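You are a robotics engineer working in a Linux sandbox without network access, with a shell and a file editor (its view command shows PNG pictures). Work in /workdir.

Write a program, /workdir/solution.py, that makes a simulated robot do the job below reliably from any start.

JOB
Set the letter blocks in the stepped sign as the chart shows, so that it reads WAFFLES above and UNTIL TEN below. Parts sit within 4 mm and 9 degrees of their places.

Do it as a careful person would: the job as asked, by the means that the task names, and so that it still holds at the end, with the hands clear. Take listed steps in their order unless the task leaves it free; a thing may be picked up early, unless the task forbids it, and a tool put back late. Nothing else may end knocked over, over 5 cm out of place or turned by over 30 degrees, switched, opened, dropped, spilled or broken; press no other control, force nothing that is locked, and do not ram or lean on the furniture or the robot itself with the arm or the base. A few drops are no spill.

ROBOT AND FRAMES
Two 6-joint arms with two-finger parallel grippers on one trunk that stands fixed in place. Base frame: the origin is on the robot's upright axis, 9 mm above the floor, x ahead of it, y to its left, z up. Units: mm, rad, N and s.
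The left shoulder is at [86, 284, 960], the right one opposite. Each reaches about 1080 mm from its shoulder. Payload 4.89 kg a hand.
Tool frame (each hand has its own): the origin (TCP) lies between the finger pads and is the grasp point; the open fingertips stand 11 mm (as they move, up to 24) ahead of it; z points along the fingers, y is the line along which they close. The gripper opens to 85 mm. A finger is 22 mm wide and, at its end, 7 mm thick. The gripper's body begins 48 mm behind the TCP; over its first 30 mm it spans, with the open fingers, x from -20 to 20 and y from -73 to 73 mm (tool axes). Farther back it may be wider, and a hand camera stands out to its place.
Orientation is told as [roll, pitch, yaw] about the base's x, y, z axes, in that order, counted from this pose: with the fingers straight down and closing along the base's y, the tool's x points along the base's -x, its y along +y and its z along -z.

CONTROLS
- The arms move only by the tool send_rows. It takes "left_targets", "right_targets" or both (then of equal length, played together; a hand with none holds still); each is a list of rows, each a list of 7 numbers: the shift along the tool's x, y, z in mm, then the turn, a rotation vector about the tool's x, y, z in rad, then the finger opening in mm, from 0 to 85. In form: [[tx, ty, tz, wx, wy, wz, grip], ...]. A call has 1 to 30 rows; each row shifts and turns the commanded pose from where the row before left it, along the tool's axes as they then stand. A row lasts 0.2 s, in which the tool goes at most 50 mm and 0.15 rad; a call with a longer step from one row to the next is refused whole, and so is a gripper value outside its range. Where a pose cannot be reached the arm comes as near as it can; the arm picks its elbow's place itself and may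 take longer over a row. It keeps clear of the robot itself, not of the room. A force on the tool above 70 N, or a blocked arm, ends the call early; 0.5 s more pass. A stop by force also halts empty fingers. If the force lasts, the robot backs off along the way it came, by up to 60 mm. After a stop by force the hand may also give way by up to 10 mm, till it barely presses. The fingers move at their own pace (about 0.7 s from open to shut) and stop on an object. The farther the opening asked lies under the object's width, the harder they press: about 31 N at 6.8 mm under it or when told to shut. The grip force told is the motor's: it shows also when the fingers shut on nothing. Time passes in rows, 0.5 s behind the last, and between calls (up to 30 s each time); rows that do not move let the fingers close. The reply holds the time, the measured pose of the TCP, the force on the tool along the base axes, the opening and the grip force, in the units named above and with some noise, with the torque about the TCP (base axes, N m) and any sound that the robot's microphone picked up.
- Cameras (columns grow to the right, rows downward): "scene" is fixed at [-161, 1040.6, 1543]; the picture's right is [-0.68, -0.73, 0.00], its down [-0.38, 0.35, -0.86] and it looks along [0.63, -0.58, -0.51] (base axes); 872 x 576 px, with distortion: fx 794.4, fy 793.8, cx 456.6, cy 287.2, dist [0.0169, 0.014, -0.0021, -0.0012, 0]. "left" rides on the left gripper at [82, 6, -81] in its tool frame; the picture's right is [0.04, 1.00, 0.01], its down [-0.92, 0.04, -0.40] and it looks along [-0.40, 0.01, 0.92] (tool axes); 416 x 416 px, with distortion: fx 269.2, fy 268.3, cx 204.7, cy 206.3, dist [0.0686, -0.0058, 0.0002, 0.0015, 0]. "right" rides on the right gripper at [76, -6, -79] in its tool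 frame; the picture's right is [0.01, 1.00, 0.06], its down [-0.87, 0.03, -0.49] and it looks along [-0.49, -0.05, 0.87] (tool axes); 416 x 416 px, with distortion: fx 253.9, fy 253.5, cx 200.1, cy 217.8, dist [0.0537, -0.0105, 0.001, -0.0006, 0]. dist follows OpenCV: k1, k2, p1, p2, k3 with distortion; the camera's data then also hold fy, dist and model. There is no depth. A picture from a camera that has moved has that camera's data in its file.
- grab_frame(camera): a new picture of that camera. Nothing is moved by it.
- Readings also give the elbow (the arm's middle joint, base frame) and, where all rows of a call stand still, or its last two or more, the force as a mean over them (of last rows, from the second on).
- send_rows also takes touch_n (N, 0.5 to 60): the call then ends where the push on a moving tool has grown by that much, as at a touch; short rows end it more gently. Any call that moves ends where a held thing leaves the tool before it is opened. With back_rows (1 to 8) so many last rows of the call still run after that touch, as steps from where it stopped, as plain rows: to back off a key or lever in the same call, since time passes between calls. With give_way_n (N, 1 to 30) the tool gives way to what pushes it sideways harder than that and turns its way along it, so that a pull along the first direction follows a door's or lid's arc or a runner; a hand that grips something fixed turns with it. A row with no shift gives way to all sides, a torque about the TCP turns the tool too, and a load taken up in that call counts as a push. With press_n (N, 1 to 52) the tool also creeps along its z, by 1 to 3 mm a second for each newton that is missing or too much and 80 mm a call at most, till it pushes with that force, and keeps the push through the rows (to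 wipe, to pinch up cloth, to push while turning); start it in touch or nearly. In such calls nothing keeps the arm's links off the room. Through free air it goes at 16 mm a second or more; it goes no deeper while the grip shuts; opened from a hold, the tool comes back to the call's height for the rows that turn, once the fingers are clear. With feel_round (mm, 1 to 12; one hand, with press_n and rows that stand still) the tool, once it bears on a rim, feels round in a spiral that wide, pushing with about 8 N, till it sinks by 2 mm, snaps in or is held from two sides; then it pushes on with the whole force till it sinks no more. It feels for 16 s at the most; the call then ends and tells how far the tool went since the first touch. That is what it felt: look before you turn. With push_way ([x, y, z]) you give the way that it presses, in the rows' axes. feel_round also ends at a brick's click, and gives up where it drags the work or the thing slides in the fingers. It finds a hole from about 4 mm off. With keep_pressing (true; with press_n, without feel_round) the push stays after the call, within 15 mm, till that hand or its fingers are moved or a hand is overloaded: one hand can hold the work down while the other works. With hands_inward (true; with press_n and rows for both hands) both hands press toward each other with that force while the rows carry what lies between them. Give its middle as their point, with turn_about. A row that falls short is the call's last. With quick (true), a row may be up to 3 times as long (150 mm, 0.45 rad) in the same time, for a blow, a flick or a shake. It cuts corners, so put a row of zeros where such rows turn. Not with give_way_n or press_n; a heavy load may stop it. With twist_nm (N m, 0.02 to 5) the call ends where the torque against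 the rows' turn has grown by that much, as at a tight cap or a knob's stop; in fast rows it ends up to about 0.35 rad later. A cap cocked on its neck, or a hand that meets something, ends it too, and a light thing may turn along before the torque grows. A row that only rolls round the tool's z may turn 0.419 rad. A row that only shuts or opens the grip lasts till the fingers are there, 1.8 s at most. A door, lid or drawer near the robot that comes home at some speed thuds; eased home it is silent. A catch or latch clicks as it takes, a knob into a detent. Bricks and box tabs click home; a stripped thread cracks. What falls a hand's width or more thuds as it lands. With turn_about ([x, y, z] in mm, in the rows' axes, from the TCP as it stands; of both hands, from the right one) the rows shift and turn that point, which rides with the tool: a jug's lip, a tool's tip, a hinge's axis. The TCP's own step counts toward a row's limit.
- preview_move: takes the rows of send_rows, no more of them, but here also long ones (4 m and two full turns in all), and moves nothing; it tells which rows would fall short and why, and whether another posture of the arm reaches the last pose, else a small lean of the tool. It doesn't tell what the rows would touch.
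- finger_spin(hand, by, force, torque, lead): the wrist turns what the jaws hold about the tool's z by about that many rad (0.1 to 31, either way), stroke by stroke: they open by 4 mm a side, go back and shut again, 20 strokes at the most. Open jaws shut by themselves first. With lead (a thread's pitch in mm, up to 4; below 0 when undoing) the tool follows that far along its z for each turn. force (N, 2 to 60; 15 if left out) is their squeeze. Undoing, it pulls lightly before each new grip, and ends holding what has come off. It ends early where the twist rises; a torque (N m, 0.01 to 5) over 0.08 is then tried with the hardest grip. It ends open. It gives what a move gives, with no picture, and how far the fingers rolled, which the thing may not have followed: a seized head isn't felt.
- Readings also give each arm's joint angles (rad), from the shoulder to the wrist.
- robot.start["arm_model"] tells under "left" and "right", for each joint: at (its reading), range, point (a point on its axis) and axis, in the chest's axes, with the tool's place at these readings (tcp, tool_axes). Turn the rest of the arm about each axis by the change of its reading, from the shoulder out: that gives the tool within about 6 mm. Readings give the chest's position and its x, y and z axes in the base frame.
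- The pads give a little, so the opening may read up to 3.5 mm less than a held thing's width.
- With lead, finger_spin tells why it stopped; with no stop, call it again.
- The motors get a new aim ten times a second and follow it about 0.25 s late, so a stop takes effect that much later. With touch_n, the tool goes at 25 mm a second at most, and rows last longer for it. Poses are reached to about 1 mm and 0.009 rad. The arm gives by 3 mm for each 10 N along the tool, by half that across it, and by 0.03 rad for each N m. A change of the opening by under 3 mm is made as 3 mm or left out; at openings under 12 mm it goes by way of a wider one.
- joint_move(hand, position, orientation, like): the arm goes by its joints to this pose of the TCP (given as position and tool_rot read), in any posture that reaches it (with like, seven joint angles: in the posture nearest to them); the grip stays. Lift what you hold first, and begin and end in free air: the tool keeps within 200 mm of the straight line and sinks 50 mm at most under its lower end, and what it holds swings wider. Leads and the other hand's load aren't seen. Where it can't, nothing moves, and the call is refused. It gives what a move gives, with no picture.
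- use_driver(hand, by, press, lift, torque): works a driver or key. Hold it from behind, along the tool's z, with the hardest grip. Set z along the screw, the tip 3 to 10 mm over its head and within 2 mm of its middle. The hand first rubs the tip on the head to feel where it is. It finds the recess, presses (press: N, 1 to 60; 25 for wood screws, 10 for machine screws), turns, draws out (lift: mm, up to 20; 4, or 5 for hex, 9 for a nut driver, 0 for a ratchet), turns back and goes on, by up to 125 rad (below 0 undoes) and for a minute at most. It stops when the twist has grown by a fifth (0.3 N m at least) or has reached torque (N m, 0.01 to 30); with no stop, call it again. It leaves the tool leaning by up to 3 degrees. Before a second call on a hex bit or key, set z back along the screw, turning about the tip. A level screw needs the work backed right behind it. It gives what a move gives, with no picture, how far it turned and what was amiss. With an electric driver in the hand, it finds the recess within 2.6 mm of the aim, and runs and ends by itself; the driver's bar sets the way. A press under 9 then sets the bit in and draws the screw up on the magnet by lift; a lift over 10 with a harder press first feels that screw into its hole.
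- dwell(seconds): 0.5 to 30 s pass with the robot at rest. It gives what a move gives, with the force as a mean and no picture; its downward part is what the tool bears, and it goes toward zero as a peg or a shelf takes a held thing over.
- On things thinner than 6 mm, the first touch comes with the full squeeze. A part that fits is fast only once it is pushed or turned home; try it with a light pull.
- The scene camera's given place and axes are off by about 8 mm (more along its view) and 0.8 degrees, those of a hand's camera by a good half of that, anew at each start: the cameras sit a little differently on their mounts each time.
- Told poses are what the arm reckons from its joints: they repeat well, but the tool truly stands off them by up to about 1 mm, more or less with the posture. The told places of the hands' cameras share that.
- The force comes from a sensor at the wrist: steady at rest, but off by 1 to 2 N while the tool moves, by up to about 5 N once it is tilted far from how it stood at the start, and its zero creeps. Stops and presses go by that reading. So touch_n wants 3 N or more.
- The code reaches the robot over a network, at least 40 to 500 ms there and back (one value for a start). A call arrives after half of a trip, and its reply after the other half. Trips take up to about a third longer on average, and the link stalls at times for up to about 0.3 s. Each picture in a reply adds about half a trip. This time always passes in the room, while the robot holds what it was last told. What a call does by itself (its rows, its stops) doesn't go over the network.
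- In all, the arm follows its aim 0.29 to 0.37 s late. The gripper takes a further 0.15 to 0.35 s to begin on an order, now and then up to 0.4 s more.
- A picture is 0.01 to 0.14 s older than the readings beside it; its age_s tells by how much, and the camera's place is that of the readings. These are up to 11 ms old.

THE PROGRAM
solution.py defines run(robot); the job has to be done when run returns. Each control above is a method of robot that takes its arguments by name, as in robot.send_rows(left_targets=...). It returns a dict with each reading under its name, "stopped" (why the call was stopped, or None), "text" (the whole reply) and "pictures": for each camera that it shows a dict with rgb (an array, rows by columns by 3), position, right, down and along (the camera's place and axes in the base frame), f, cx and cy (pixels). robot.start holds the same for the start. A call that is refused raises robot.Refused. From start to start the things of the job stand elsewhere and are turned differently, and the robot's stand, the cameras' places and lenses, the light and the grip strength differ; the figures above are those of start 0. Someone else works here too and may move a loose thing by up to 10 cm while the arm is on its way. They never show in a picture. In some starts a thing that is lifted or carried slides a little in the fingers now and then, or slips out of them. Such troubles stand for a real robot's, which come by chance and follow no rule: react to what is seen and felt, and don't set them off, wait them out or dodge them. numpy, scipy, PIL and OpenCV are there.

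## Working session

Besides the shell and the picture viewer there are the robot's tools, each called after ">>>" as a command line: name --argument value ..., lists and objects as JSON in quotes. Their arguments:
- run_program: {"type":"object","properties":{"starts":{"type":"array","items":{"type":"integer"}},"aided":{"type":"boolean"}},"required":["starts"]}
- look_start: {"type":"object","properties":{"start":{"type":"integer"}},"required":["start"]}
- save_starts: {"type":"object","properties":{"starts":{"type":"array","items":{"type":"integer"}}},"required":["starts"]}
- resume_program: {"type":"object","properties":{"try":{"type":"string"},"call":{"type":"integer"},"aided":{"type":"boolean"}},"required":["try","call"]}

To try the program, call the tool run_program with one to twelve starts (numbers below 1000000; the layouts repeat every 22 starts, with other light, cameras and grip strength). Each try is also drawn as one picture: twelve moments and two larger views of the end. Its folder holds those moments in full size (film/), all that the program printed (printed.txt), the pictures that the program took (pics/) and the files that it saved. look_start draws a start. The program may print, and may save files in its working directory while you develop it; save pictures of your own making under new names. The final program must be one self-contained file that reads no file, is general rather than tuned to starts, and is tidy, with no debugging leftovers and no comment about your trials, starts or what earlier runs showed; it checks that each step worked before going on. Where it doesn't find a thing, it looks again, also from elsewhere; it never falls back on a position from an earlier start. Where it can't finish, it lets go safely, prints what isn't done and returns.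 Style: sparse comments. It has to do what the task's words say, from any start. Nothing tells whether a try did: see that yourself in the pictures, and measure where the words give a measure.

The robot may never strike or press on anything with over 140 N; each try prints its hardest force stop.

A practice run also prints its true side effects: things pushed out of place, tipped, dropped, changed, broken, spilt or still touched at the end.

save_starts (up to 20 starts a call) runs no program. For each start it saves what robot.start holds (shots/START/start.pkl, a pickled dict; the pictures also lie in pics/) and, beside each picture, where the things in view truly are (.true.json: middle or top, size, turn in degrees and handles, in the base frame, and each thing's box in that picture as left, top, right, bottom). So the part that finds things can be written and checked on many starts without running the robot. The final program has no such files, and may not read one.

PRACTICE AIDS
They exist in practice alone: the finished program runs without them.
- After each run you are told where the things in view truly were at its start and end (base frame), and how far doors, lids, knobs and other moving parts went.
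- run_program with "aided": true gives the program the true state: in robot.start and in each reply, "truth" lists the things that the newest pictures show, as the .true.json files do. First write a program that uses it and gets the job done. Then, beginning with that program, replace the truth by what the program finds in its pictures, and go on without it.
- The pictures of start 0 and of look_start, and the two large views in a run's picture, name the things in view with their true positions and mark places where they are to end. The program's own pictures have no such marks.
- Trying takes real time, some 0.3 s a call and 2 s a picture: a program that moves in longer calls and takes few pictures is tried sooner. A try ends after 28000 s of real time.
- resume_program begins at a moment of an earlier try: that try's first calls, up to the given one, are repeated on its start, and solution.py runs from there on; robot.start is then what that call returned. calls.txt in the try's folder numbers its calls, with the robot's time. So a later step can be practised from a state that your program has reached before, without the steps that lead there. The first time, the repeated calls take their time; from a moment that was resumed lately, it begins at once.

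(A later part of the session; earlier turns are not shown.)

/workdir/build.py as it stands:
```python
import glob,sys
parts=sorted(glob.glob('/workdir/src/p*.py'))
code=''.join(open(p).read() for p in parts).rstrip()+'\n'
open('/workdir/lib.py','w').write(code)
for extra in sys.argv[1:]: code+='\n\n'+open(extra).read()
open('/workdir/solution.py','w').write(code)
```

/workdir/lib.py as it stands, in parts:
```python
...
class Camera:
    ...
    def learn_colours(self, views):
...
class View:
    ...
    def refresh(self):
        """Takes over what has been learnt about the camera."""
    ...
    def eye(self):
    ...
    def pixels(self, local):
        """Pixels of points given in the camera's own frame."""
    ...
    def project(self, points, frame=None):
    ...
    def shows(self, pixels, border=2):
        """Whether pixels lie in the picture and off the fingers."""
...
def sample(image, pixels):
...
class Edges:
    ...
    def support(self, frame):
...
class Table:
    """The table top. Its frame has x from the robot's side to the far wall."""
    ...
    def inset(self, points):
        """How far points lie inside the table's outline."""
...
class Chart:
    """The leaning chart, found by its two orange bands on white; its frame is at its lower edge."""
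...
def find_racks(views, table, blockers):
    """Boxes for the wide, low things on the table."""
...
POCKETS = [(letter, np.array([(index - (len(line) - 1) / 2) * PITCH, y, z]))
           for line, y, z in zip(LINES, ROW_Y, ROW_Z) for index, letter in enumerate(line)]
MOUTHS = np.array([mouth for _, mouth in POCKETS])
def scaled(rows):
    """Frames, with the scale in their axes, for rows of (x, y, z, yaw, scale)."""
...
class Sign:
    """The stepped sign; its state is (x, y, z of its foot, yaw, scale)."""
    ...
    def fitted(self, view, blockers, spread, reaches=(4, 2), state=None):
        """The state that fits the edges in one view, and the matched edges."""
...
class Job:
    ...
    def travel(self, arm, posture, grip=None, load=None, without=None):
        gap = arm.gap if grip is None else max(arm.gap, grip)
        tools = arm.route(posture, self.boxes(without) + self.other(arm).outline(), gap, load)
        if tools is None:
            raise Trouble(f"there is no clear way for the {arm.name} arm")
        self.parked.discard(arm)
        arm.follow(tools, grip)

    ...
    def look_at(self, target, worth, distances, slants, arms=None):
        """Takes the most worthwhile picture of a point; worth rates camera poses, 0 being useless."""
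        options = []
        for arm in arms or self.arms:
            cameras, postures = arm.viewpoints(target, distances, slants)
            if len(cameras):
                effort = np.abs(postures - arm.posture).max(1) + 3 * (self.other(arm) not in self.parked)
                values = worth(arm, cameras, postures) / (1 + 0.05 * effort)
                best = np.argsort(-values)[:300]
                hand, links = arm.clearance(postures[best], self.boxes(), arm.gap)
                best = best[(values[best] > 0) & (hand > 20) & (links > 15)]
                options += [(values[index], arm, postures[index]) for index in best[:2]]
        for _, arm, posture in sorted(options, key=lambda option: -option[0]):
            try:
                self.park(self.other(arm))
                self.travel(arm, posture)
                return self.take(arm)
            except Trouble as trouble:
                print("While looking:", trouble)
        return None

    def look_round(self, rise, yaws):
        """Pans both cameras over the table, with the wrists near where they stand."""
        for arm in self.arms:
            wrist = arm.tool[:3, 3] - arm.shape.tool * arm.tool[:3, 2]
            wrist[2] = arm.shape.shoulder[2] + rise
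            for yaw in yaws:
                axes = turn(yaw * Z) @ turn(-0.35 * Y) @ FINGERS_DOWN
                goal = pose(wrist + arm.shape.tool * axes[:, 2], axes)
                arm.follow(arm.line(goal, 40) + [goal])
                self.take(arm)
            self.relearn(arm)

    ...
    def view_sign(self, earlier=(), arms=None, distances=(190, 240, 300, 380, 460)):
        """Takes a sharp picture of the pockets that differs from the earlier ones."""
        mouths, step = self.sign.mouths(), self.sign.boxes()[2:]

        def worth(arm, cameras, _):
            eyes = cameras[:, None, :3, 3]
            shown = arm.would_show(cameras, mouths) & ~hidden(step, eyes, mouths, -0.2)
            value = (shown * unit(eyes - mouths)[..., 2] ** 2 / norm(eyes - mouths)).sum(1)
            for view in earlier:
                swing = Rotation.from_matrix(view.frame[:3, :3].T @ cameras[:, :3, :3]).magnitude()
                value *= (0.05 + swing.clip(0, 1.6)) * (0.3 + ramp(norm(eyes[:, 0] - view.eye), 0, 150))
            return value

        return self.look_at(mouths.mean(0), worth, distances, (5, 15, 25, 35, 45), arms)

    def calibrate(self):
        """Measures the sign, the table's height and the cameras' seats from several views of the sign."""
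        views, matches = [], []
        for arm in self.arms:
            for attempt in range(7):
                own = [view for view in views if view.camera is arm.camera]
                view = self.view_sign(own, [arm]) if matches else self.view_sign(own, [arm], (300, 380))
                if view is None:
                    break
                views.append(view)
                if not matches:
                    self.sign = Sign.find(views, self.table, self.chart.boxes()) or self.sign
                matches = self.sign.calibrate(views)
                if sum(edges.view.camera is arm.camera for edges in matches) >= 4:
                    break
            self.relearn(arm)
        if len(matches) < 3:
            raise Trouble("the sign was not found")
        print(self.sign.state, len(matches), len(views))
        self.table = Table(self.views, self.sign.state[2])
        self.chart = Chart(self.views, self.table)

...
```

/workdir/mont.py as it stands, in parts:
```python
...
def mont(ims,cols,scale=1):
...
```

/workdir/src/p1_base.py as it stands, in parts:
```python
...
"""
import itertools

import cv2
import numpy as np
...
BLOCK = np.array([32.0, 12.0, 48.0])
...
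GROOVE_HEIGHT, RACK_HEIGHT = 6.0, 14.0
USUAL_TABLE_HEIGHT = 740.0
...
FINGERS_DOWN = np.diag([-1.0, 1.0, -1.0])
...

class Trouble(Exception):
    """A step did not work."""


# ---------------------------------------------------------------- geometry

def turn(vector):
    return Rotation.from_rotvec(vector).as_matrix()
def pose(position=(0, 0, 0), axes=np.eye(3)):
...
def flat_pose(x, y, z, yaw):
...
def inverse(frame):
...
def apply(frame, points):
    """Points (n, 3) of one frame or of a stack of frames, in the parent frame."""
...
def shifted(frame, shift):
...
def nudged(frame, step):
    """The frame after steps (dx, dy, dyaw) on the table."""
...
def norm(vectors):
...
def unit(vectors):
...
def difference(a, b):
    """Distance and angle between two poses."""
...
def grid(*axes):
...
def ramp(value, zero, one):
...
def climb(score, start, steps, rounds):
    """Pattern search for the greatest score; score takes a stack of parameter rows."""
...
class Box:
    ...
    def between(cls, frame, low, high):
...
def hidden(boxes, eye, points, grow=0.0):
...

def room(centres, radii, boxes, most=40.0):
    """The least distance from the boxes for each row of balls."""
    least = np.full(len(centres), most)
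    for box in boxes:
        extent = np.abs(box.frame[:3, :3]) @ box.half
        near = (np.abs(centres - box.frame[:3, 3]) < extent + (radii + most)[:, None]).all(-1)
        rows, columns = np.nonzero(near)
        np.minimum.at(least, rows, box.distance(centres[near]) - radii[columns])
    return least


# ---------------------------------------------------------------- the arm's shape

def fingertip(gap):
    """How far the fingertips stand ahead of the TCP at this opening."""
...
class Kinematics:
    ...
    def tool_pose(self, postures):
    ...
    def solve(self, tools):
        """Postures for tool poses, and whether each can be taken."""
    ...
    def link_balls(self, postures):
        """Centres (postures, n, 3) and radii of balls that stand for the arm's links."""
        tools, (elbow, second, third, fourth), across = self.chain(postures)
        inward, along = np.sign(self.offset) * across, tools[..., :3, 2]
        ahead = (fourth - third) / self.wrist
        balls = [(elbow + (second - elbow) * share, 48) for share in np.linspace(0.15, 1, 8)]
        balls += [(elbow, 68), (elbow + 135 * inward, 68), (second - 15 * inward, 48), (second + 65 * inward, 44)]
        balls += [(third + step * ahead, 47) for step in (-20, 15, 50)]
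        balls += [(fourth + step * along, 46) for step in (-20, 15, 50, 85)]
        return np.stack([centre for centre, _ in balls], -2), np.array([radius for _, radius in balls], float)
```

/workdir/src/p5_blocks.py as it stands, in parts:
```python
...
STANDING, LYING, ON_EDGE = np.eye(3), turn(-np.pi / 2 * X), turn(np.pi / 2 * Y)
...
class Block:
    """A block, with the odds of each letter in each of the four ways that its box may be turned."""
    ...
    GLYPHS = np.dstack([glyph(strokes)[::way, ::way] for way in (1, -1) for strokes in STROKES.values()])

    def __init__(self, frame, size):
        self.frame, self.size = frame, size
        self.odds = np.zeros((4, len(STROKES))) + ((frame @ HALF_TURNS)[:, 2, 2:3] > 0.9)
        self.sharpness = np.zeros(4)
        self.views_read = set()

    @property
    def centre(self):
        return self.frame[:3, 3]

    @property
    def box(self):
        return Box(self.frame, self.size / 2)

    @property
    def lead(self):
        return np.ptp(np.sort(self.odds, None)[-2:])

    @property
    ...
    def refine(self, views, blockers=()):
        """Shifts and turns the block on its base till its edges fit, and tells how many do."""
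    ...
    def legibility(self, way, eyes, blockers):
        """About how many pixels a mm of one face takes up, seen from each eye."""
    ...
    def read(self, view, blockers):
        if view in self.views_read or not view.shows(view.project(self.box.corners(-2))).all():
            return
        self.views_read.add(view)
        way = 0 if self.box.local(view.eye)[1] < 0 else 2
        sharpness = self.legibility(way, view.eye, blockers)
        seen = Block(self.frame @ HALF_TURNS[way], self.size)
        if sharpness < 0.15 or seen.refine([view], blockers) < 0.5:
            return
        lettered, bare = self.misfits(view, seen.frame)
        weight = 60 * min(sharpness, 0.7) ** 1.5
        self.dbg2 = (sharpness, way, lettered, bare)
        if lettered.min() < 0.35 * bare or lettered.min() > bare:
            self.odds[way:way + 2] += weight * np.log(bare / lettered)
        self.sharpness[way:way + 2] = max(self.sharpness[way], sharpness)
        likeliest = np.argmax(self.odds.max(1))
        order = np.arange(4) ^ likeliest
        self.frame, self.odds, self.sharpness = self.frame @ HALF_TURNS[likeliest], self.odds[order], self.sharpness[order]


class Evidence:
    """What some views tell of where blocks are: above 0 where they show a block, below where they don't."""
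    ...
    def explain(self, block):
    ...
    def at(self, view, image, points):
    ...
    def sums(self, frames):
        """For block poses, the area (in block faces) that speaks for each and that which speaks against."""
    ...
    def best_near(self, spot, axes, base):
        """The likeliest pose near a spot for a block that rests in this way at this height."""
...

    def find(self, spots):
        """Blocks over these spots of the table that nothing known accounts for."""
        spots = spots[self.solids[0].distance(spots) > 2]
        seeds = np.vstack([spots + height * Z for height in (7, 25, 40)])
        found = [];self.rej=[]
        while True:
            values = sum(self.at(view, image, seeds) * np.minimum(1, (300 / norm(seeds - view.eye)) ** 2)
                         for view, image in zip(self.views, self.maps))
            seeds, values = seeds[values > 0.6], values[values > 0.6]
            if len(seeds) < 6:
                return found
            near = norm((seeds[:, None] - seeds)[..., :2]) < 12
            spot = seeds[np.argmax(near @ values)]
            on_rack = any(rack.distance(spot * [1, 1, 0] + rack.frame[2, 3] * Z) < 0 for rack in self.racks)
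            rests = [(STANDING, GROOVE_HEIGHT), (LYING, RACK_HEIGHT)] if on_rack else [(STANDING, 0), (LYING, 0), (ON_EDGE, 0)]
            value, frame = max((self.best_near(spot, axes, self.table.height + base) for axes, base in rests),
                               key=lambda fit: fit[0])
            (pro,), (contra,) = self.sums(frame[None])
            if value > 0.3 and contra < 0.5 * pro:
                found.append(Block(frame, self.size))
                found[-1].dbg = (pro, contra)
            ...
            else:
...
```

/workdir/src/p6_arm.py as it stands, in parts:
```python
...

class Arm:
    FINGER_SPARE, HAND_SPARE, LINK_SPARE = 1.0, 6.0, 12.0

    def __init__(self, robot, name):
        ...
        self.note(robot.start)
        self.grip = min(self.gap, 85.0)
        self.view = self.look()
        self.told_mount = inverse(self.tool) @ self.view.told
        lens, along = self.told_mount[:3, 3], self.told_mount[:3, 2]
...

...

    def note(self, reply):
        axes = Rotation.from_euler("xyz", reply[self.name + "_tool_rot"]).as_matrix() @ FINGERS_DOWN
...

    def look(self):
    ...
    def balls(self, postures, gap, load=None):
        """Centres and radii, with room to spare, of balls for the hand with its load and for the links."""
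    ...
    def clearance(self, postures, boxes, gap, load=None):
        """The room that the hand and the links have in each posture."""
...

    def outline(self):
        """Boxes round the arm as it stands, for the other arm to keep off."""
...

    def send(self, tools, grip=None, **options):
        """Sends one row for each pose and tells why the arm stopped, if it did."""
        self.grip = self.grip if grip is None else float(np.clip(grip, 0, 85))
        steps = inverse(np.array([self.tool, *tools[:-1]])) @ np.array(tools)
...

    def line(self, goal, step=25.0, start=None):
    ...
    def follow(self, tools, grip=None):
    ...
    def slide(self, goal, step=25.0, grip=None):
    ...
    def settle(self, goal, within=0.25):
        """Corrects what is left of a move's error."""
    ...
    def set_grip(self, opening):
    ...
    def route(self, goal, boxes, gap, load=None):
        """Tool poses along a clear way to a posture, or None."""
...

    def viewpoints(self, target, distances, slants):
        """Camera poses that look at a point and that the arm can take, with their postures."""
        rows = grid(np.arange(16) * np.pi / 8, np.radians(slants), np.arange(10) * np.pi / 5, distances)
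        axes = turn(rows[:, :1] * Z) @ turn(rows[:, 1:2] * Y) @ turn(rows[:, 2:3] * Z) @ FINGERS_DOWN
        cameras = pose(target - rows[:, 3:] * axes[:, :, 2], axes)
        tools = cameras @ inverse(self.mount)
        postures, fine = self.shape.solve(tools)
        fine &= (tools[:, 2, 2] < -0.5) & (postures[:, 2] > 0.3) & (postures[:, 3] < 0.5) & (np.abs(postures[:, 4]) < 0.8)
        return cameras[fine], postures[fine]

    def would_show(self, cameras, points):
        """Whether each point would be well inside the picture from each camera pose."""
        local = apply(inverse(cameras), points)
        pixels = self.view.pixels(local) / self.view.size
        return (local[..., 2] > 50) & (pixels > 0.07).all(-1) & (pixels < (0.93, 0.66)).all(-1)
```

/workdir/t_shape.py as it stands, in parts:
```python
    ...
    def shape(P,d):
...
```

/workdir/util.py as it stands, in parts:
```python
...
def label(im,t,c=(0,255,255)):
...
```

```bash
cd /workdir && python3 - <<'EOF'
p='src/p1_base.py';s=open(p).read()
a=s.index("def room(");b=s.index("# ---------------------------------------------------------------- the arm's shape")
s=s[:a]+'''def room(centres, radii, boxes, most=40.0):
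    """The least distance from the boxes for each row of balls."""
    least = np.full(len(centres), most)
    low, high = (centres - radii[:, None]).min(1) - most, (centres + radii[:, None]).max(1) + most
    for box in boxes:
        corners = box.corners()
        near = ((low < corners.max(0)) & (high > corners.min(0))).all(1)
        least[near] = np.minimum(least[near], (box.distance(centres[near]) - radii).min(1))
    return least


'''+s[b:]
s=s.replace('''class Trouble(Exception):
    """A step did not work."""
''','''class Trouble(Exception):
    """A step did not work; places tells where things may have changed."""

    def __init__(self, what, *places):
        super().__init__(what)
        self.places = list(places)
''').replace("import itertools\n","import itertools\nfrom collections import Counter, namedtuple\n")
s=s.replace("(elbow, 68), (elbow + 135","(elbow, 52), (elbow + 135")
open(p,'w').write(s)

p='src/p5_blocks.py';s=open(p).read()
s=s.replace("        self.dbg2 = (sharpness, way, lettered, bare)\n","")
a=s.index("    def find(self, spots)")
s=s[:a]+'''    def denies(self, block):
        (pro,), (contra,) = self.sums(block.frame[None])
        return contra > 0.5 * pro + 0.03

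    def rests(self, spot):
        """The ways in which a block can rest at a spot, and the heights that it rests at."""
        if any(rack.distance(spot * [1, 1, 0] + rack.frame[2, 3] * Z) < 0 for rack in self.racks):
            return [(STANDING, self.table.height + GROOVE_HEIGHT), (LYING, self.table.height + RACK_HEIGHT)]
        return [(axes, self.table.height) for axes in (STANDING, LYING, ON_EDGE)]

    def find(self, spots, known):
        """The blocks over these spots of the table, besides the known ones."""
        for block in known:
            self.explain(block)
        spots = spots[self.solids[0].distance(spots) > 2]
        seeds = np.vstack([spots + height * Z for height in (7, 25, 40)])
        found = []
        while len(seeds):
            values = sum(self.at(view, image, seeds) * np.minimum(1, (300 / norm(seeds - view.eye)) ** 2)
                         for view, image in zip(self.views, self.maps))
            seeds, values = seeds[values > 0.5], values[values > 0.5]
            crowd = (norm((seeds[:, None] - seeds)[..., :2]) < 12) @ values
            if crowd.max(initial=0) < 6:
                break
            spot = seeds[np.argmax(crowd)]
            value, frame = max((self.best_near(spot, *rest) for rest in self.rests(spot)), key=lambda fit: fit[0])
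            block = Block(frame, self.size)
            if value > 0.3 and not self.denies(block):
                found.append(block)
                self.explain(block)
            seeds = seeds[norm((seeds - spot)[:, :2]) > 12]
        return [block for block in found if self.outlined(block, known + found)]

    def outlined(self, block, blocks):
        """Fits a block to its edges in the nearest views and tells whether they bear it out."""
        views = [view for view in self.views if view.shows(view.project(block.centre), 10)]
        views.sort(key=lambda view: norm(view.eye - block.centre))
        return bool(views) and block.refine(views[:5], self.solids + [other.box for other in blocks if other is not block]) > 0.55


'''
open(p,'w').write(s)

p='src/p6_arm.py';s=open(p).read()
a=s.index("    def outline(");b=s.index("    def send(")
s=s[:a]+'''    def outline(self, posture):
        """Boxes round the arm in a posture, for the other arm to keep off."""
        axes = turn(posture[0] * Z)
        return [Box.between(pose(axes=axes), (centres @ axes - radii[:, None]).min(0) - 10,
                            (centres @ axes + radii[:, None]).max(0) + 10) for centres, radii in self.balls(posture, OPEN)]

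'''+s[b:]
s=s.replace("class Arm:\n","OPEN, SHUT = 85.0, 0.0\n\n\nclass Arm:\n").replace("min(self.gap, 85.0)","OPEN").replace("np.clip(grip, 0, 85)","np.clip(grip, SHUT, OPEN)")
s=s.replace("""    def note(self, reply):""","""    @property
    def holds(self):
        return self.grip == SHUT and self.gap > 5

    def note(self, reply):""")
a=s.index("    def viewpoints(")
s=s[:a]+'''    def viewpoints(self, target, distances, slants):
        """Camera poses that show a point and that the arm can take, with their postures."""
        rows = grid(np.arange(16) * np.pi / 8, np.radians(slants), np.arange(10) * np.pi / 5, (0, 0.35), distances)
        axes = turn(rows[:, :1] * Z) @ turn(rows[:, 1:2] * Y) @ turn(rows[:, 2:3] * Z) @ FINGERS_DOWN
        cameras = pose(target - rows[:, 4:] * axes[:, :, 2], axes @ turn(rows[:, 3:4] * X))
        tools = cameras @ inverse(self.mount)
        postures, fine = self.shape.solve(tools)
        fine &= (tools[:, 2, 2] < -0.5) & (postures[:, 2] > 0.3) & (postures[:, 3] < 0.5) & (np.abs(postures[:, 4]) < 0.8)
        return cameras[fine], postures[fine]

    def would_show(self, cameras, points):
        """Whether each point would be well inside the picture from each camera pose, with the fingers open."""
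        local = apply(inverse(cameras), points)
        return (local[..., 2] > 50) & (sample(self.window, self.view.pixels(local)) > 0.5)


# ---------------------------------------------------------------- planning how to move a block

LIFT = 65.0
Move = namedtuple("Move", "cost block arm grip width opening twist goal final")


def lifted(tools):
    return shifted(tools, LIFT * Z)


def backed_off(tools):
    along = tools[..., :3, 2]
    return shifted(tools, -LIFT * along + 40 * (1 + along[..., 2:]) * Z)


class Planner:
    """Finds a chain of moves that brings a block to a goal, by way of free places on the table if need be."""

    PLAY = 11.0
    RESTS = pose(axes=turn(np.pi / 2 * np.array([0 * X, Y, -Y, X, -X, 2 * Y])))

    def __init__(self, size):
        self.size = size
        grips, axis = [], np.eye(3)
        for (closing, entry), side, tilt in itertools.product(
                itertools.permutations(range(3), 2), (1, -1), np.radians(np.arange(-60, 61, 7.5))):
            along = turn(tilt * axis[closing]) @ axis[entry] * -side
            across = np.cross(axis[closing], along)
            tip = side * size / 2 * axis[entry] + along * (20 - 7 * abs(tilt))
            beyond = tip * np.sign(along) + 11 * np.abs(across) - (size / 2 - 2.5)
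            tip -= np.sign(along) * np.maximum(beyond, 0) * (np.abs(along) > 0.45)
            from_top = entry == 2 and side == 1
            grips += [(pose(tip - fingertip(size[closing]) * along, np.column_stack([flip * across, flip * axis[closing], along])),
                       size[closing], (0.6, 0.0, 1.0)[closing] + 0.4 * (not from_top)) for flip in (1, -1)]
        self.grips, self.widths, self.grip_costs = map(np.array, zip(*grips))

    def opening(self, width, twist):
        return min(OPEN, width + self.PLAY + self.size[0] * abs(np.sin(twist)))

    @staticmethod
    def strain(arm, tools, boxes, opening):
        """How awkward it is to take hold or let go in each tool pose; endless where it can't be done."""
        costs = np.arccos(np.clip(-tools[:, 2, 2], -1, 1))
        for poses in (tools, lifted(tools), backed_off(tools), shifted(tools, 25 * Z), shifted(tools, -25 * tools[:, :3, 2])):
            postures, fine = arm.shape.solve(poses)
            costs[~fine] = np.inf
            fine = np.isfinite(costs)
            if fine.any():
                hand, links = arm.clearance(postures[fine], boxes, opening)
                costs[fine] += np.where(np.minimum(hand, links) > 0, 0.1, np.inf) * (
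                    0.01 + 2 * ramp(hand, 8, 0) + 2 * ramp(links, 40, 0) + ramp(postures[fine, 2], 0.5, 0.16)
                    + ramp(np.abs(postures[fine, 5]), 2.6, 2.95))
        return costs

    def costs(self, arm, frames, boxes, wanted, twist=0.0):
        """The strain of each wanted grip on a block in each pose."""
        tools = frames[:, None] @ self.grips
        costs = np.full(tools.shape[:2], np.inf)
        for width in self.size:
            chosen = wanted & (self.widths == width) & (tools[..., 2, 2] < -0.45) & (np.abs(tools[..., 2, 1]) < 0.75)
            if chosen.any():
                costs[chosen] = self.strain(arm, tools[chosen], boxes, self.opening(width, twist))
        return costs

    def places(self, spots, rests):
        """Block poses on spots of the table, and the number of each one's spot."""
        rows = grid(range(len(spots)), np.arange(12) * np.pi / 6, range(len(rests)))
        numbers, rests = rows[:, 0].astype(int), rests[rows[:, 2].astype(int)]
        frames = flat_pose(*spots[numbers].T, rows[:, 1]) @ rests
        return shifted(frames, np.abs(rests[:, 2, :3]) @ self.size[:, None] / 2 * Z), numbers

    def first_move(self, block, goals, extra, boxes, spots, spot_costs, into_pocket=False):
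        """The first move toward the best of some goals; boxes holds what is in each arm's way."""
        everything = np.ones(len(self.grips), bool)
        twists = [0.0] + [0.25, -0.25, 0.5, -0.5] * bool(abs(block.frame[2, 2]) > 0.99 and block.centre[2] - spots[0, 2] < 27)
        picks = {arm: np.vstack([self.costs(arm, nudged(block.frame, twist * Z)[None], boxes[arm],
                                            (self.grip_costs == 0) | (twist == 0), twist) + 8 * abs(twist)
                                 for twist in twists]) + self.grip_costs for arm in boxes}
        if not any(np.isfinite(pick).any() for pick in picks.values()):
            return None
        ends = {arm: self.costs(arm, goals, boxes[arm], self.grip_costs == 0 if into_pocket else everything) + extra[:, None]
                for arm in boxes}
        if into_pocket:
            best = min(end.min() for end in ends.values())
            ends = {arm: np.where(end < best + 0.45, 2 * end, np.inf) for arm, end in ends.items()}
        tables = {}
        for stage, rests in enumerate((1, 6, 6, 6, 0)):
            moves = []
            for arm, end in ends.items():
                totals = picks[arm][:1 if into_pocket and stage == 0 else None] + end.min(0)
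                twist, grip = np.unravel_index(np.argmin(totals), totals.shape)
                width = self.widths[grip]
                moves.append(Move(totals.min(), block, arm, self.grips[grip], width, self.opening(width, twists[twist]),
                                  twists[twist], goals[np.argmin(end[:, grip])], stage == 0))
            move = min(moves, key=lambda move: move.cost)
            if np.isfinite(move.cost):
                return move
            if not rests or not any(np.isfinite(end).any() for end in ends.values()):
                return None
            goals, numbers = self.places(spots[:72 // (rests + 2)], self.RESTS[:rests])
            if rests not in tables:
                tables[rests] = {arm: self.costs(arm, goals, boxes[arm], everything) for arm in boxes}
            onward = np.min([(tables[rests][arm] + self.grip_costs + ends[arm].min(0)).min(1) for arm in boxes], 0)
            ends = {arm: tables[rests][arm] + (onward + spot_costs[numbers] + 3)[:, None] for arm in boxes}


'''
s=s.replace("""        self.told_mount = inverse""","""        self.window = ndimage.binary_erosion(self.view.clear, iterations=25)
        self.told_mount = inverse""",1)
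open(p,'w').write(s)
EOF
cat > src/p7_job.py <<'EOF'
# ---------------------------------------------------------------- looking over the table

class Scene:
    """What is known of the things on the table, and the looking that finds it out."""

    def __init__(self, robot):
        self.arms = [Arm(robot, "left"), Arm(robot, "right")]
        self.views = [arm.view for arm in self.arms]
        self.table = self.chart = self.sign = None
        self.racks, self.loose, self.seated = [], [], {}
        self.parked = set()

    @property
    def blocks(self):
        return self.loose + list(self.seated.values())

    def other(self, arm):
        return self.arms[arm is self.arms[0]]

    def rest_posture(self, arm):
        return np.array([self.table.yaw + (0.25 if arm.name == "left" else 0.0), -0.4, 2.0, 0, 0, 0])

    def things(self, without=None):
        return self.chart.boxes() + self.sign.boxes() + [block.box for block in self.blocks if block is not without]

    def furniture(self, arm):
        other = self.other(arm)
        return (self.table.boxes() + [Box(box.frame, box.half + (12, 4, 4)) for box in self.chart.boxes()]
                + other.outline(self.rest_posture(other)))

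    def off_limits(self, arm):
        """What an arm keeps out of on its way, which includes all that is as low as a standing block."""
        boxes = self.furniture(arm) + [Box(self.table.frame, (*self.table.half, BLOCK[2] + 4))]
        return boxes + (self.things() if self.sign else [])

    def travel(self, arm, posture, grip=None, load=None):
        other, gap = self.other(arm), max(arm.gap, grip or 0)
        boxes = self.off_limits(arm) + other.outline(other.posture)
        tools = arm.route(posture, boxes, gap, load)
        if tools is None:
            raise Trouble(f"there is no clear way for the {arm.name} arm")
        self.parked.discard(arm)
        arm.follow(tools, grip)

    def park(self, arm):
        if arm not in self.parked:
            self.travel(arm, self.rest_posture(arm))
            self.parked.add(arm)

    def reach(self, arm, tool, grip=None, load=None):
        self.park(self.other(arm))
        self.travel(arm, arm.shape.solve(tool)[0], grip, load)

    def take(self, arm):
        self.views.append(arm.look())
        return self.views[-1]

    def look_at(self, target, worth, distances, slants, arms=None):
        """Takes the most worthwhile picture of a point; worth rates camera poses, 0 being useless."""
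        options = []
        for arm in arms or self.arms:
            cameras, postures = arm.viewpoints(target, distances, slants)
            if len(cameras):
                effort = np.abs(postures - arm.posture).max(1) + 3 * (self.other(arm) not in self.parked)
                values = worth(arm, cameras) / (1 + 0.05 * effort)
                best = np.argsort(-values)[:600]
                hand, links = arm.clearance(postures[best], self.off_limits(arm), OPEN)
                best = best[(values[best] > 0) & (hand > 20) & (links > 15)]
                options += [(values[index], arm, postures[index]) for index in best[:2]]
        for _, arm, posture in sorted(options, key=lambda option: -option[0]):
            try:
                self.reach(arm, arm.shape.tool_pose(posture), OPEN)
                return self.take(arm)
            except Trouble as trouble:
                print("While looking:", trouble)
        return None

    def look_round(self, rise, yaws):
        """Pans both cameras over the table, with the wrists near where they stand."""
        for arm in self.arms:
            wrist = arm.tool[:3, 3] - arm.shape.tool * arm.tool[:3, 2]
            wrist[2] = arm.shape.shoulder[2] + rise
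            for yaw in yaws:
                axes = turn(yaw * Z) @ turn(-0.35 * Y) @ FINGERS_DOWN
                goal = pose(wrist + arm.shape.tool * axes[:, 2], axes)
                arm.follow(arm.line(goal, 40) + [goal])
                self.take(arm)
            self.relearn(arm)

    def relearn(self, arm):
        views = [view for view in self.views if view.camera is arm.camera]
        arm.camera.learn_colours(views)
        for view in views:
            view.refresh()

    def find_furniture(self):
        self.look_round(370, (-0.45, 0.65))
        self.table = Table(self.views, USUAL_TABLE_HEIGHT)
        self.chart = Chart(self.views, self.table)
        self.sign = Sign.find(self.views, self.table, self.chart.boxes())

    def view_sign(self, earlier=(), arms=None, distances=(190, 240, 300, 380, 460)):
        """Takes a sharp picture of the pockets that differs from the earlier ones."""
        mouths, step = self.sign.mouths(), self.sign.boxes()[2:]

        def worth(arm, cameras):
            eyes = cameras[:, None, :3, 3]
            shown = arm.would_show(cameras, mouths) & ~hidden(step, eyes, mouths, -0.2)
            value = (shown * unit(eyes - mouths)[..., 2] ** 2 / norm(eyes - mouths)).sum(1)
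            for view in earlier:
                swing = Rotation.from_matrix(view.frame[:3, :3].T @ cameras[:, :3, :3]).magnitude()
                value *= (0.05 + swing.clip(0, 1.6)) * (0.3 + ramp(norm(eyes[:, 0] - view.eye), 0, 150))
            return value

        return self.look_at(mouths.mean(0), worth, distances, (5, 15, 25, 35, 45), arms)

    def calibrate(self):
        """Measures the sign, the table's height and the cameras' seats from several views of the sign."""
        states, counts = [], []
        for arm in sorted(self.arms, key=lambda arm: norm(arm.shape.shoulder - self.sign.state[:3])):
            views, count = [], 0
            while count < 4 and len(views) < 7:
                located = count or any(counts)
                view = self.view_sign(views, [arm]) if located else self.view_sign(views, [arm], (300, 380))
                if view is None:
                    break
                views.append(view)
                if not located:
                    self.sign = Sign.find(views, self.table, self.chart.boxes()) or self.sign
                count = self.sign.calibrate(views)
            self.relearn(arm)
            states.append(self.sign.state)
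            counts.append(count)
        if max(counts) < 3:
            raise Trouble("the sign was not found")
        self.sign.state = np.average(states, 0, np.power(counts, 3))
        self.table = Table(self.views, self.sign.state[2])
        self.chart = Chart(self.views, self.table)

    def cover(self, spots):
        """Takes pictures till each spot has been seen to be bare, or seen well from two places."""
        blockers, spots = self.chart.boxes() + self.sign.boxes(), spots + 8 * Z

        def sharp(eyes):
            rays = eyes - spots
            return (norm(rays) < 450) & (unit(rays)[..., 2] > 0.72) & ~hidden(blockers, eyes, spots)

        for _ in range(14):
            for view in self.views:
                spots = spots[np.prod(view.at(cv2.erode(view.green, np.ones((7, 7))), spots), 0) < 0.5]
            count, first_eye = np.zeros(len(spots)), np.full(spots.shape, 1e4)
            for view in self.views:
                seen = view.shows(view.project(spots), 12) & sharp(view.eye) & (norm(first_eye - view.eye) > 80)
                first_eye[seen & (count == 0)] = view.eye
                count += seen
            spots, first_eye, need = spots[count < 2], first_eye[count < 2], 2 - count[count < 2]
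            if need.sum() < 3:
                return
            near = norm(spots[:, None] - spots) < 170
            group = near[np.argmax(near @ need)]

            def worth(arm, cameras):
                eyes = cameras[:, None, :3, 3]
                return (arm.would_show(cameras, spots) & sharp(eyes) & (norm(first_eye - eyes) > 85)) @ need - 1

            if not self.look_at(np.average(spots, 0, need * group), worth, (260, 340), (5, 20, 35)):
                spots = spots[~group]

    def read_blocks(self):
        """Takes pictures of the blocks' faces till their letters are plain or can't be seen any better."""
        looks = Counter()
        while True:
            for block, view in itertools.product(self.loose, self.views):
                block.read(view, self.things(block))
            unread = [block for block in self.loose if not block.letter and looks[block] < 4]
            if not unread:
                return
            faces = [(block, way) for block in unread for way in (0, 2)
                     if block.odds[way:way + 2].max() > block.odds.max() - 4 and norm(block.centre - unread[0].centre) < 300]

            def worth(arm, cameras):
                gains = np.array([arm.would_show(cameras, block.box.corners()).all(1) * ramp(
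                    block.legibility(way, cameras[:, :3, 3], self.things(block)) - 0.6 * block.sharpness[way], 0.15, 0.7)
                    for block, way in faces])
                return gains.sum(0) * np.sqrt(gains[[block is unread[0] for block, _ in faces]].sum(0))

            looks[unread[0]] += 1 if self.look_at(unread[0].centre, worth, (170, 230, 300), (10, 25, 40, 55)) else 4

    def evidence(self, views):
        return Evidence(views, self.table, self.chart, self.sign, self.racks)

    def spots(self, step, places=(), radius=150):
        """Spots of the table within reach, near some places if any are given."""
        spots = self.table.spots(step, 15)
        keep = np.min([norm((spots - arm.shape.shoulder)[:, :2]) for arm in self.arms], 0) < 1130
        keep &= (self.chart.boxes()[1].distance(spots) > 0.6 * step) & (self.sign.boxes()[0].distance(spots) > 0.6 * step)
        if len(places):
            keep &= np.min([norm((spots - place)[:, :2]) for place in places], 0) < radius
        return spots[keep]

    def survey(self, places=()):
        """Finds and reads the blocks, near some places if any are given."""
        self.cover(self.spots(20, places))
        if not len(places):
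            self.racks = find_racks(self.views, self.table, self.chart.boxes() + self.sign.boxes())
        for _ in range(2):
            evidence = self.evidence(self.views)
            self.loose = [block for block in self.loose if not evidence.denies(block)]
            self.loose += evidence.find(self.spots(5, places), self.blocks)
            count = len(self.views)
            self.read_blocks()
            if count == len(self.views):
                break


# ---------------------------------------------------------------- setting the blocks

class Job(Scene):
    def free_spots(self, block):
        """Well spread spots to put a block down on, the best first, and what speaks against each."""
        spots = self.table.spots(15, 45)
        space = np.min([box.distance(spots) for box in self.things(block) + self.racks], 0)
        reach = np.array([norm((spots - arm.shape.shoulder)[:, :2]) for arm in self.arms])
        costs = ramp(space, 75, 30) + ramp(self.table.inset(spots), 110, 45)
        ranks = costs + (reach.max(0) + reach.min(0)) / 400
        chosen = []
        for index in np.argsort(ranks):
            if space[index] > 34 and (norm(spots[chosen] - spots[index]) > 70).all():
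                chosen.append(index)
        return spots[chosen[:24]], costs[chosen[:24]]

    def in_the_way(self, block):
        return {arm: self.furniture(arm) + self.things(block) + self.racks for arm in self.arms}

    def plan_to_pocket(self, block, index):
        return Planner(block.size).first_move(block, self.sign.seat(index)[None], np.zeros(1), self.in_the_way(block),
                                              *self.free_spots(block), into_pocket=True)

    def sight(self, block, view):
        """Makes sure that a block still stands where it stood, and measures it closely."""
        evidence, before = self.evidence([view]), block.frame
        step, _ = climb(lambda steps: np.subtract(*evidence.sums(nudged(before, steps))), np.zeros(3), (1.5, 1.5, 0.08), 2)
        block.frame = nudged(before, step)
        outlined = evidence.outlined(block, self.blocks)
        distance, angle = difference(before, block.frame)
        if not outlined or evidence.denies(block) or distance > 8 or angle > 0.4:
            self.loose.remove(block)
            raise Trouble("a block is no longer where it was", block.centre)

    def pick(self, move):
        arm, block = move.arm, move.block
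        self.reach(arm, backed_off(nudged(block.frame, move.twist * Z) @ move.grip), move.opening)
        self.sight(block, arm.look())
        tool = nudged(block.frame, move.twist * Z) @ move.grip
        near = shifted(tool, -28 * tool[:3, 2])
        arm.slide(near)
        if arm.send(arm.line(tool, 5), touch_n=6):
            arm.slide(backed_off(tool))
            raise Trouble("the fingers met something", block.centre)
        arm.settle(tool)
        arm.set_grip(SHUT)
        if abs(arm.gap - move.width) > 4:
            arm.set_grip(max(arm.gap, move.opening) + 4)
            arm.slide(backed_off(tool))
            raise Trouble("the fingers missed a block", block.centre)
        self.loose.remove(block)
        arm.slide(lifted(tool))

    def load(self, move):
        """Balls in the tool frame that stand for the held block."""
        points = apply(inverse(move.grip), grid((-0.32, 0, 0.32), [0], (-0.38, -0.1, 0.15, 0.38)) * move.block.size)
        return np.column_stack([points, np.full(len(points), 8.0)])

    def open_pockets(self):
        """The pockets still to fill: the low row first, and in a row those first that are hardest to reach."""
        reach = np.min([norm(self.sign.mouths() - arm.shape.shoulder) for arm in self.arms], 0)
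        pockets = [index for index, (letter, _) in enumerate(POCKETS) if letter != " " and index not in self.seated]
        return sorted(pockets, key=lambda index: (MOUTHS[index, 2], -reach[index]))
EOF
cat > dev_spy.py <<'EOF'
import pickle, time, traceback, sys
np.set_printoptions(precision=2, suppress=True, linewidth=200)
class Spy:
    def __init__(s, robot):
        s.r=robot; s.start=robot.start; s.Refused=robot.Refused; s.calls=[]; s.last=robot.start
    def send_rows(s, **k):
        s.last=s.r.send_rows(**k); s.calls.append(('send',k,s.last))
        if 'short' in s.last['text']: print('SHORT',len(s.calls),[l for l in s.last['text'].split('\n') if 'short' in l])
        return s.last
    def grab_frame(s, camera):
        r=s.r.grab_frame(camera=camera); s.calls.append(('grab',camera,r)); return r
    def save(s):
        if not hasattr(s.r,'replay'): pickle.dump((dict(s.start),s.calls),open('calls.pkl','wb'))
EOF
cat > dev_tol.py <<'EOF'
def run(robot):
    spy=Spy(robot)
    try:
        job=Job(spy); job.find_furniture(); job.calibrate(); n=len(job.views); job.survey()
        print(n,len(job.views),'views', round(time.process_time()), ''.join(b.letter or '?' for b in job.loose))
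        for index in job.open_pockets():
            moves=[job.plan_to_pocket(b,index) for b in job.loose if b.letter==POCKETS[index][0]]
            moves=[m for m in moves if m and m.final and m.grip[2,2]<-.99]
            if moves: break
        move=moves[0];arm=move.arm
        job.pick(move); print(index,arm.name,arm.gap,len(spy.calls))
        job.reach(arm,lifted(move.goal@move.grip),None,job.load(move))
        for h in(None,17):
            if h: arm.slide(shifted(job.sign.seat(index)@move.grip,h*Z))
            v=arm.look();move.block.frame=arm.tool@inverse(move.grip)
            st,e=job.sign.fitted(v,[b.box for b in job.blocks]+[move.block.box],(2,2,2,.01));old=job.sign.seat(index);job.sign.state=st
            print('fit',(inverse(old)@job.sign.seat(index))[:3,3],round(e.support(scaled(st)),2),e.sought)
        seat=job.sign.seat(index)
        for dx,dy in[(0,0),(0,.5),(0,-.5),(0,1),(0,-1),(0,1.6),(0,-1.6),(.5,0),(-.5,0),(1,0),(-1,0),(1.6,0),(-1.6,0),(0,0)]:
            goal=seat@pose((dx,dy,0))@move.grip
            n=len(spy.calls);arm.settle(shifted(goal,15*Z));n=len(spy.calls)-n
            st=arm.send(arm.line(shifted(goal,-3*Z),1.5),touch_n=4)
            print((dx,dy),n,(inverse(seat)@arm.tool@inverse(move.grip))[:3,3],arm.force@seat[:3,:3],bool(st))
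            arm.slide(pose(arm.tool[:3,3]*[1,1,0]+(goal[2,3]+15)*Z,goal[:3,:3]))
        print(st)
        arm.look()
    except Exception: traceback.print_exc(file=sys.stdout)
    spy.save()
EOF
python3 build.py dev_spy.py dev_tol.py && python3 -c "import solution"
```

```text
(no output)
```

>>> run_program --starts '[1,6]' --aided true

```text
start 1: the program ran to its end; ended at 311 s after 152 calls; force stops 0; side effects: ls block14 is still touched; picture: runs/009_start1/film.png
truly, at the start (base frame, mm): stepped sign middle [811.0, 262.0, 780.0], turned -77.0 degrees; letter n block middle [874.0, 608.0, 773.0], turned 89.0 degrees; letter f block middle [732.0, 259.0, 773.0], turned 159.0 degrees; letter s block middle [702.0, 344.0, 773.0], turned -6.0 degrees; letter f block middle [852.0, 417.0, 773.0], turned 124.0 degrees; letter l block middle [674.0, 213.0, 773.0], turned 175.0 degrees; letter w block middle [530.0, 532.0, 773.0], turned 96.0 degrees; letter t block middle [652.0, 289.0, 773.0], turned -25.0 degrees; letter t block middle [756.0, 705.0, 773.0], turned 18.0 degrees; letter a block middle [650.0, 43.0, 773.0], turned 135.0 degrees; letter n block middle [675.0, 166.0, 773.0], turned 78.0 degrees; letter l block middle [631.0, 123.0, 773.0], turned -27.0 degrees; letter e block middle [732.0, 56.0, 773.0], turned -47.0 degrees; letter i block middle [990.0, -168.0, 773.0], turned 82.0 degrees; letter u block middle [749.0, 155.0, 773.0], turned -100.0 degrees; letter e block middle [965.0, 57.0, 773.0], turned -73.0 degrees
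truly, at the end (base frame, mm): stepped sign middle [810.0, 263.0, 780.0], turned -77.0 degrees; letter n block middle [874.0, 608.0, 773.0], turned 89.0 degrees; letter s block middle [702.0, 344.0, 773.0], turned -6.0 degrees; letter f block middle [852.0, 417.0, 773.0], turned 124.0 degrees; letter l block middle [674.0, 213.0, 773.0], turned 175.0 degrees; letter t block middle [652.0, 289.0, 773.0], turned -25.0 degrees; letter t block middle [756.0, 705.0, 773.0], turned 18.0 degrees; letter a block middle [650.0, 43.0, 773.0], turned 135.0 degrees; letter n block middle [818.0, 109.0, 801.0], turned -78.0 degrees; letter l block middle [631.0, 123.0, 773.0], turned -27.0 degrees; letter e block middle [732.0, 56.0, 773.0], turned -47.0 degrees; letter i block middle [990.0, -168.0, 773.0], turned 82.0 degrees; letter u block middle [749.0, 155.0, 773.0], turned -100.0 degrees; letter e block middle [965.0, 57.0, 773.0], turned -73.0 degrees; letter h block middle [778.0, -44.0, 779.0], turned -102.0 degrees; letter rack middle [846.0, -58.0, 756.0], turned -102.0 degrees
14 31 views 22 FFSTULNEH?EMPLNATW
8 left 11.9 78
fit [ 0.85  0.08 -1.14] 0.99 141
fit [0.11 0.3  0.16] 0.89 83
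(0, 0) 3 [-0.36 -0.56  0.46] [0.27 0.76 0.6 ] True
(0, 0.5) 3 [0.39 0.32 0.36] [-0.05  0.22  0.6 ] True
(0, -0.5) 2 [-0.01 -0.51  0.36] [0.02 0.1  0.3 ] True
(0, 1) 3 [-0.57  0.07  0.56] [ 0.6  -0.54  0.3 ] True
(0, -1) 3 [ 0.25 -0.79  0.56] [0.74 0.55 0.6 ] True
(0, 1.6) 3 [-0.17  1.75 12.46] [ 0.09 -0.53  0.6 ] True
(0, -1.6) 3 [-0.49 -2.36  0.36] [-0.32  0.38  0.3 ] True
(0.5, 0) 3 [ 0.42  0.12 10.86] [-0.01 -0.51  0.3 ] True
(-0.5, 0) 3 [-0.1  -0.41 10.66] [ 0.28 -0.58  0.1 ] True
(1, 0) 3 [ 0.62 -0.05 11.16] [-0.07 -0.29  0.2 ] True
(-1, 0) 3 [-1.07 -0.13  0.56] [ 0.25 -0.26  0.3 ] True
(1.6, 0) 3 [ 2.    0.29 12.56] [-0.6  -0.38  0.8 ] True
(-1.6, 0) 3 [-1.1   0.16 10.16] [ 0.05 -0.22 -0.5 ] True
(0, 0) 3 [-0.21  0.5  10.46] [-0.37 -0.74  0.2 ] True
stopped in row 6 (left hand): the force on the tool changed by as much as was asked; the commanded pose now lies on the row's line, as far along as the tool got

start 6: the program ran to its end; ended at 284 s after 146 calls; force stops 0; side effects: ls block9 is still touched; picture: runs/009_start6/film.png
truly, at the start (base frame, mm): stepped sign middle [864.0, 82.0, 772.0], turned -104.0 degrees; letter n block middle [1047.0, 298.0, 765.0], turned -145.0 degrees; letter f block middle [725.0, 36.0, 765.0], turned 124.0 degrees; letter s block middle [744.0, 256.0, 765.0], turned -59.0 degrees; letter f block middle [675.0, 110.0, 765.0], turned -30.0 degrees; letter l block middle [701.0, 190.0, 765.0], turned -36.0 degrees; letter w block middle [957.0, 466.0, 765.0], turned -76.0 degrees; letter t block middle [679.0, 340.0, 765.0], turned -132.0 degrees; letter t block middle [777.0, 158.0, 765.0], turned -74.0 degrees; letter a block middle [709.0, -391.0, 765.0], turned -87.0 degrees; letter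 n block middle [794.0, -334.0, 765.0], turned 19.0 degrees; letter l block middle [1005.0, -162.0, 765.0], turned 152.0 degrees; letter e block middle [670.0, -30.0, 765.0], turned 102.0 degrees; letter i block middle [934.0, -176.0, 765.0], turned -121.0 degrees; letter u block middle [973.0, 42.0, 765.0], turned -8.0 degrees; letter e block middle [644.0, -121.0, 765.0], turned -79.0 degrees
truly, at the end (base frame, mm): stepped sign middle [864.0, 82.0, 772.0], turned -104.0 degrees; letter n block middle [1047.0, 298.0, 765.0], turned -145.0 degrees; letter f block middle [725.0, 36.0, 765.0], turned 124.0 degrees; letter f block middle [675.0, 110.0, 765.0], turned -30.0 degrees; letter l block middle [701.0, 190.0, 765.0], turned -36.0 degrees; letter w block middle [957.0, 466.0, 765.0], turned -76.0 degrees; letter t block middle [679.0, 340.0, 765.0], turned -132.0 degrees; letter t block middle [819.0, 15.0, 793.0], turned -104.0 degrees; letter a block middle [709.0, -391.0, 765.0], turned -87.0 degrees; letter n block middle [794.0, -334.0, 765.0], turned 19.0 degrees; letter l block middle [1005.0, -162.0, 765.0], turned 152.0 degrees; letter e block middle [670.0, -30.0, 765.0], turned 102.0 degrees; letter i block middle [934.0, -176.0, 765.0], turned -121.0 degrees; letter u block middle [973.0, 42.0, 765.0], turned -8.0 degrees; letter e block middle [644.0, -121.0, 765.0], turned -79.0 degrees; letter rack middle [805.0, -209.0, 748.0], turned -91.0 degrees
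14 27 views 20 TUFFSELIEWANHMNPLT
6 left 11.5 72
fit [ 0.25  0.03 -0.4 ] 0.99 230
fit [ 0.03 -0.14 -0.02] 0.93 192
(0, 0) 3 [-0.14  0.2  10.69] [-1.19  0.22 -0.1 ] True
(0, 0.5) 3 [-0.17  0.9   9.89] [-0.97 -0.24 -0.2 ] True
(0, -0.5) 3 [-0.12  0.03  0.49] [-0.19  0.36  0.4 ] True
(0, 1) 2 [-0.38  0.59 10.49] [-0.85  0.92  0.4 ] True
(0, -1) 3 [-0.35 -0.6   0.59] [-1.04  0.46  0.6 ] True
(0, 1.6) 3 [-0.37  1.02 11.39] [-0.44 -0.31  0.5 ] True
(0, -1.6) 3 [-0.34 -0.82  7.89] [-0.43  2.16 -0.6 ] True
(0.5, 0) 3 [-0.15 -0.52  4.19] [-0.75  0.12  0.  ] True
(-0.5, 0) 3 [-0.45  0.11  0.49] [-0.92  0.8   0.3 ] True
(1, 0) 3 [-0.19  0.08 10.39] [-1.38  0.59 -1.  ] True
(-1, 0) 3 [-1.04  0.23  0.79] [0.12 0.75 0.7 ] True
(1.6, 0) 3 [ 2.04  0.22 12.29] [-0.53  0.07  0.1 ] True
(-1.6, 0) 3 [-1.19 -0.47  0.59] [0.17 0.15 1.  ] True
(0, 0) 3 [-0.25  0.08 10.19] [-0.61 -0.05 -0.6 ] True
stopped in row 7 (left hand): the force on the tool changed by as much as was asked; the commanded pose now lies on the row's line, as far along as the tool got
```

```bash
cd /workdir && cat > calls.py <<'EOF'
import sys,pickle
from util import *
def load(run): return pickle.load(open(f'/workdir/runs/{run}/calls.pkl','rb'))
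if __name__=='__main__':
    st,C=load(sys.argv[1]);a,b=int(sys.argv[2]),int(sys.argv[3]);ims=[]
    for i,(k,arg,r) in list(enumerate(C,1))[a-1:b]:
        if k=='grab': ims.append(label(r['pictures'][arg]['rgb'][...,::-1],f'{i}{arg[0]}'));
        if len(sys.argv)>4: continue
        if k=='grab': print(i,'grab',arg);continue
        n='left' if 'left_targets' in arg else 'right';R=np.array(arg[n+'_targets'])
        print(i,n[0],len(R),R[:,:3].sum(0).round(2),R[-1,6].round(),{k:v for k,v in arg.items() if 'targ' not in k} or '',r['time'],np.array(r[n+'_position']),np.array(r[n+'_tool_rot']),np.array(r[n+'_contact_force']),r[n+'_finger_gap'],(r['stopped'] or '')[:70])
    if ims: cv2.imwrite('tmp/m.png',mont(ims,min(len(ims),4 if len(ims)<13 else 6),2 if len(ims)<3 else 1 if len(ims)<13 else .7))
EOF
python3 calls.py 009_start6 64 92
```

```text
Traceback (most recent call last):
  File "/workdir/calls.py", line 5, in <module>
    st,C=load(sys.argv[1]);a,b=int(sys.argv[2]),int(sys.argv[3]);ims=[]
         ~~~~^^^^^^^^^^^^^
  File "/workdir/calls.py", line 3, in load
    def load(run): return pickle.load(open(f'/workdir/runs/{run}/calls.pkl','rb'))
                                      ~~~~^^^^^^^^^^^^^^^^^^^^^^^^^^^^^^^^^^^^^^^
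FileNotFoundError: [Errno 2] No such file or directory: '/workdir/runs/009_start6/calls.pkl'
```

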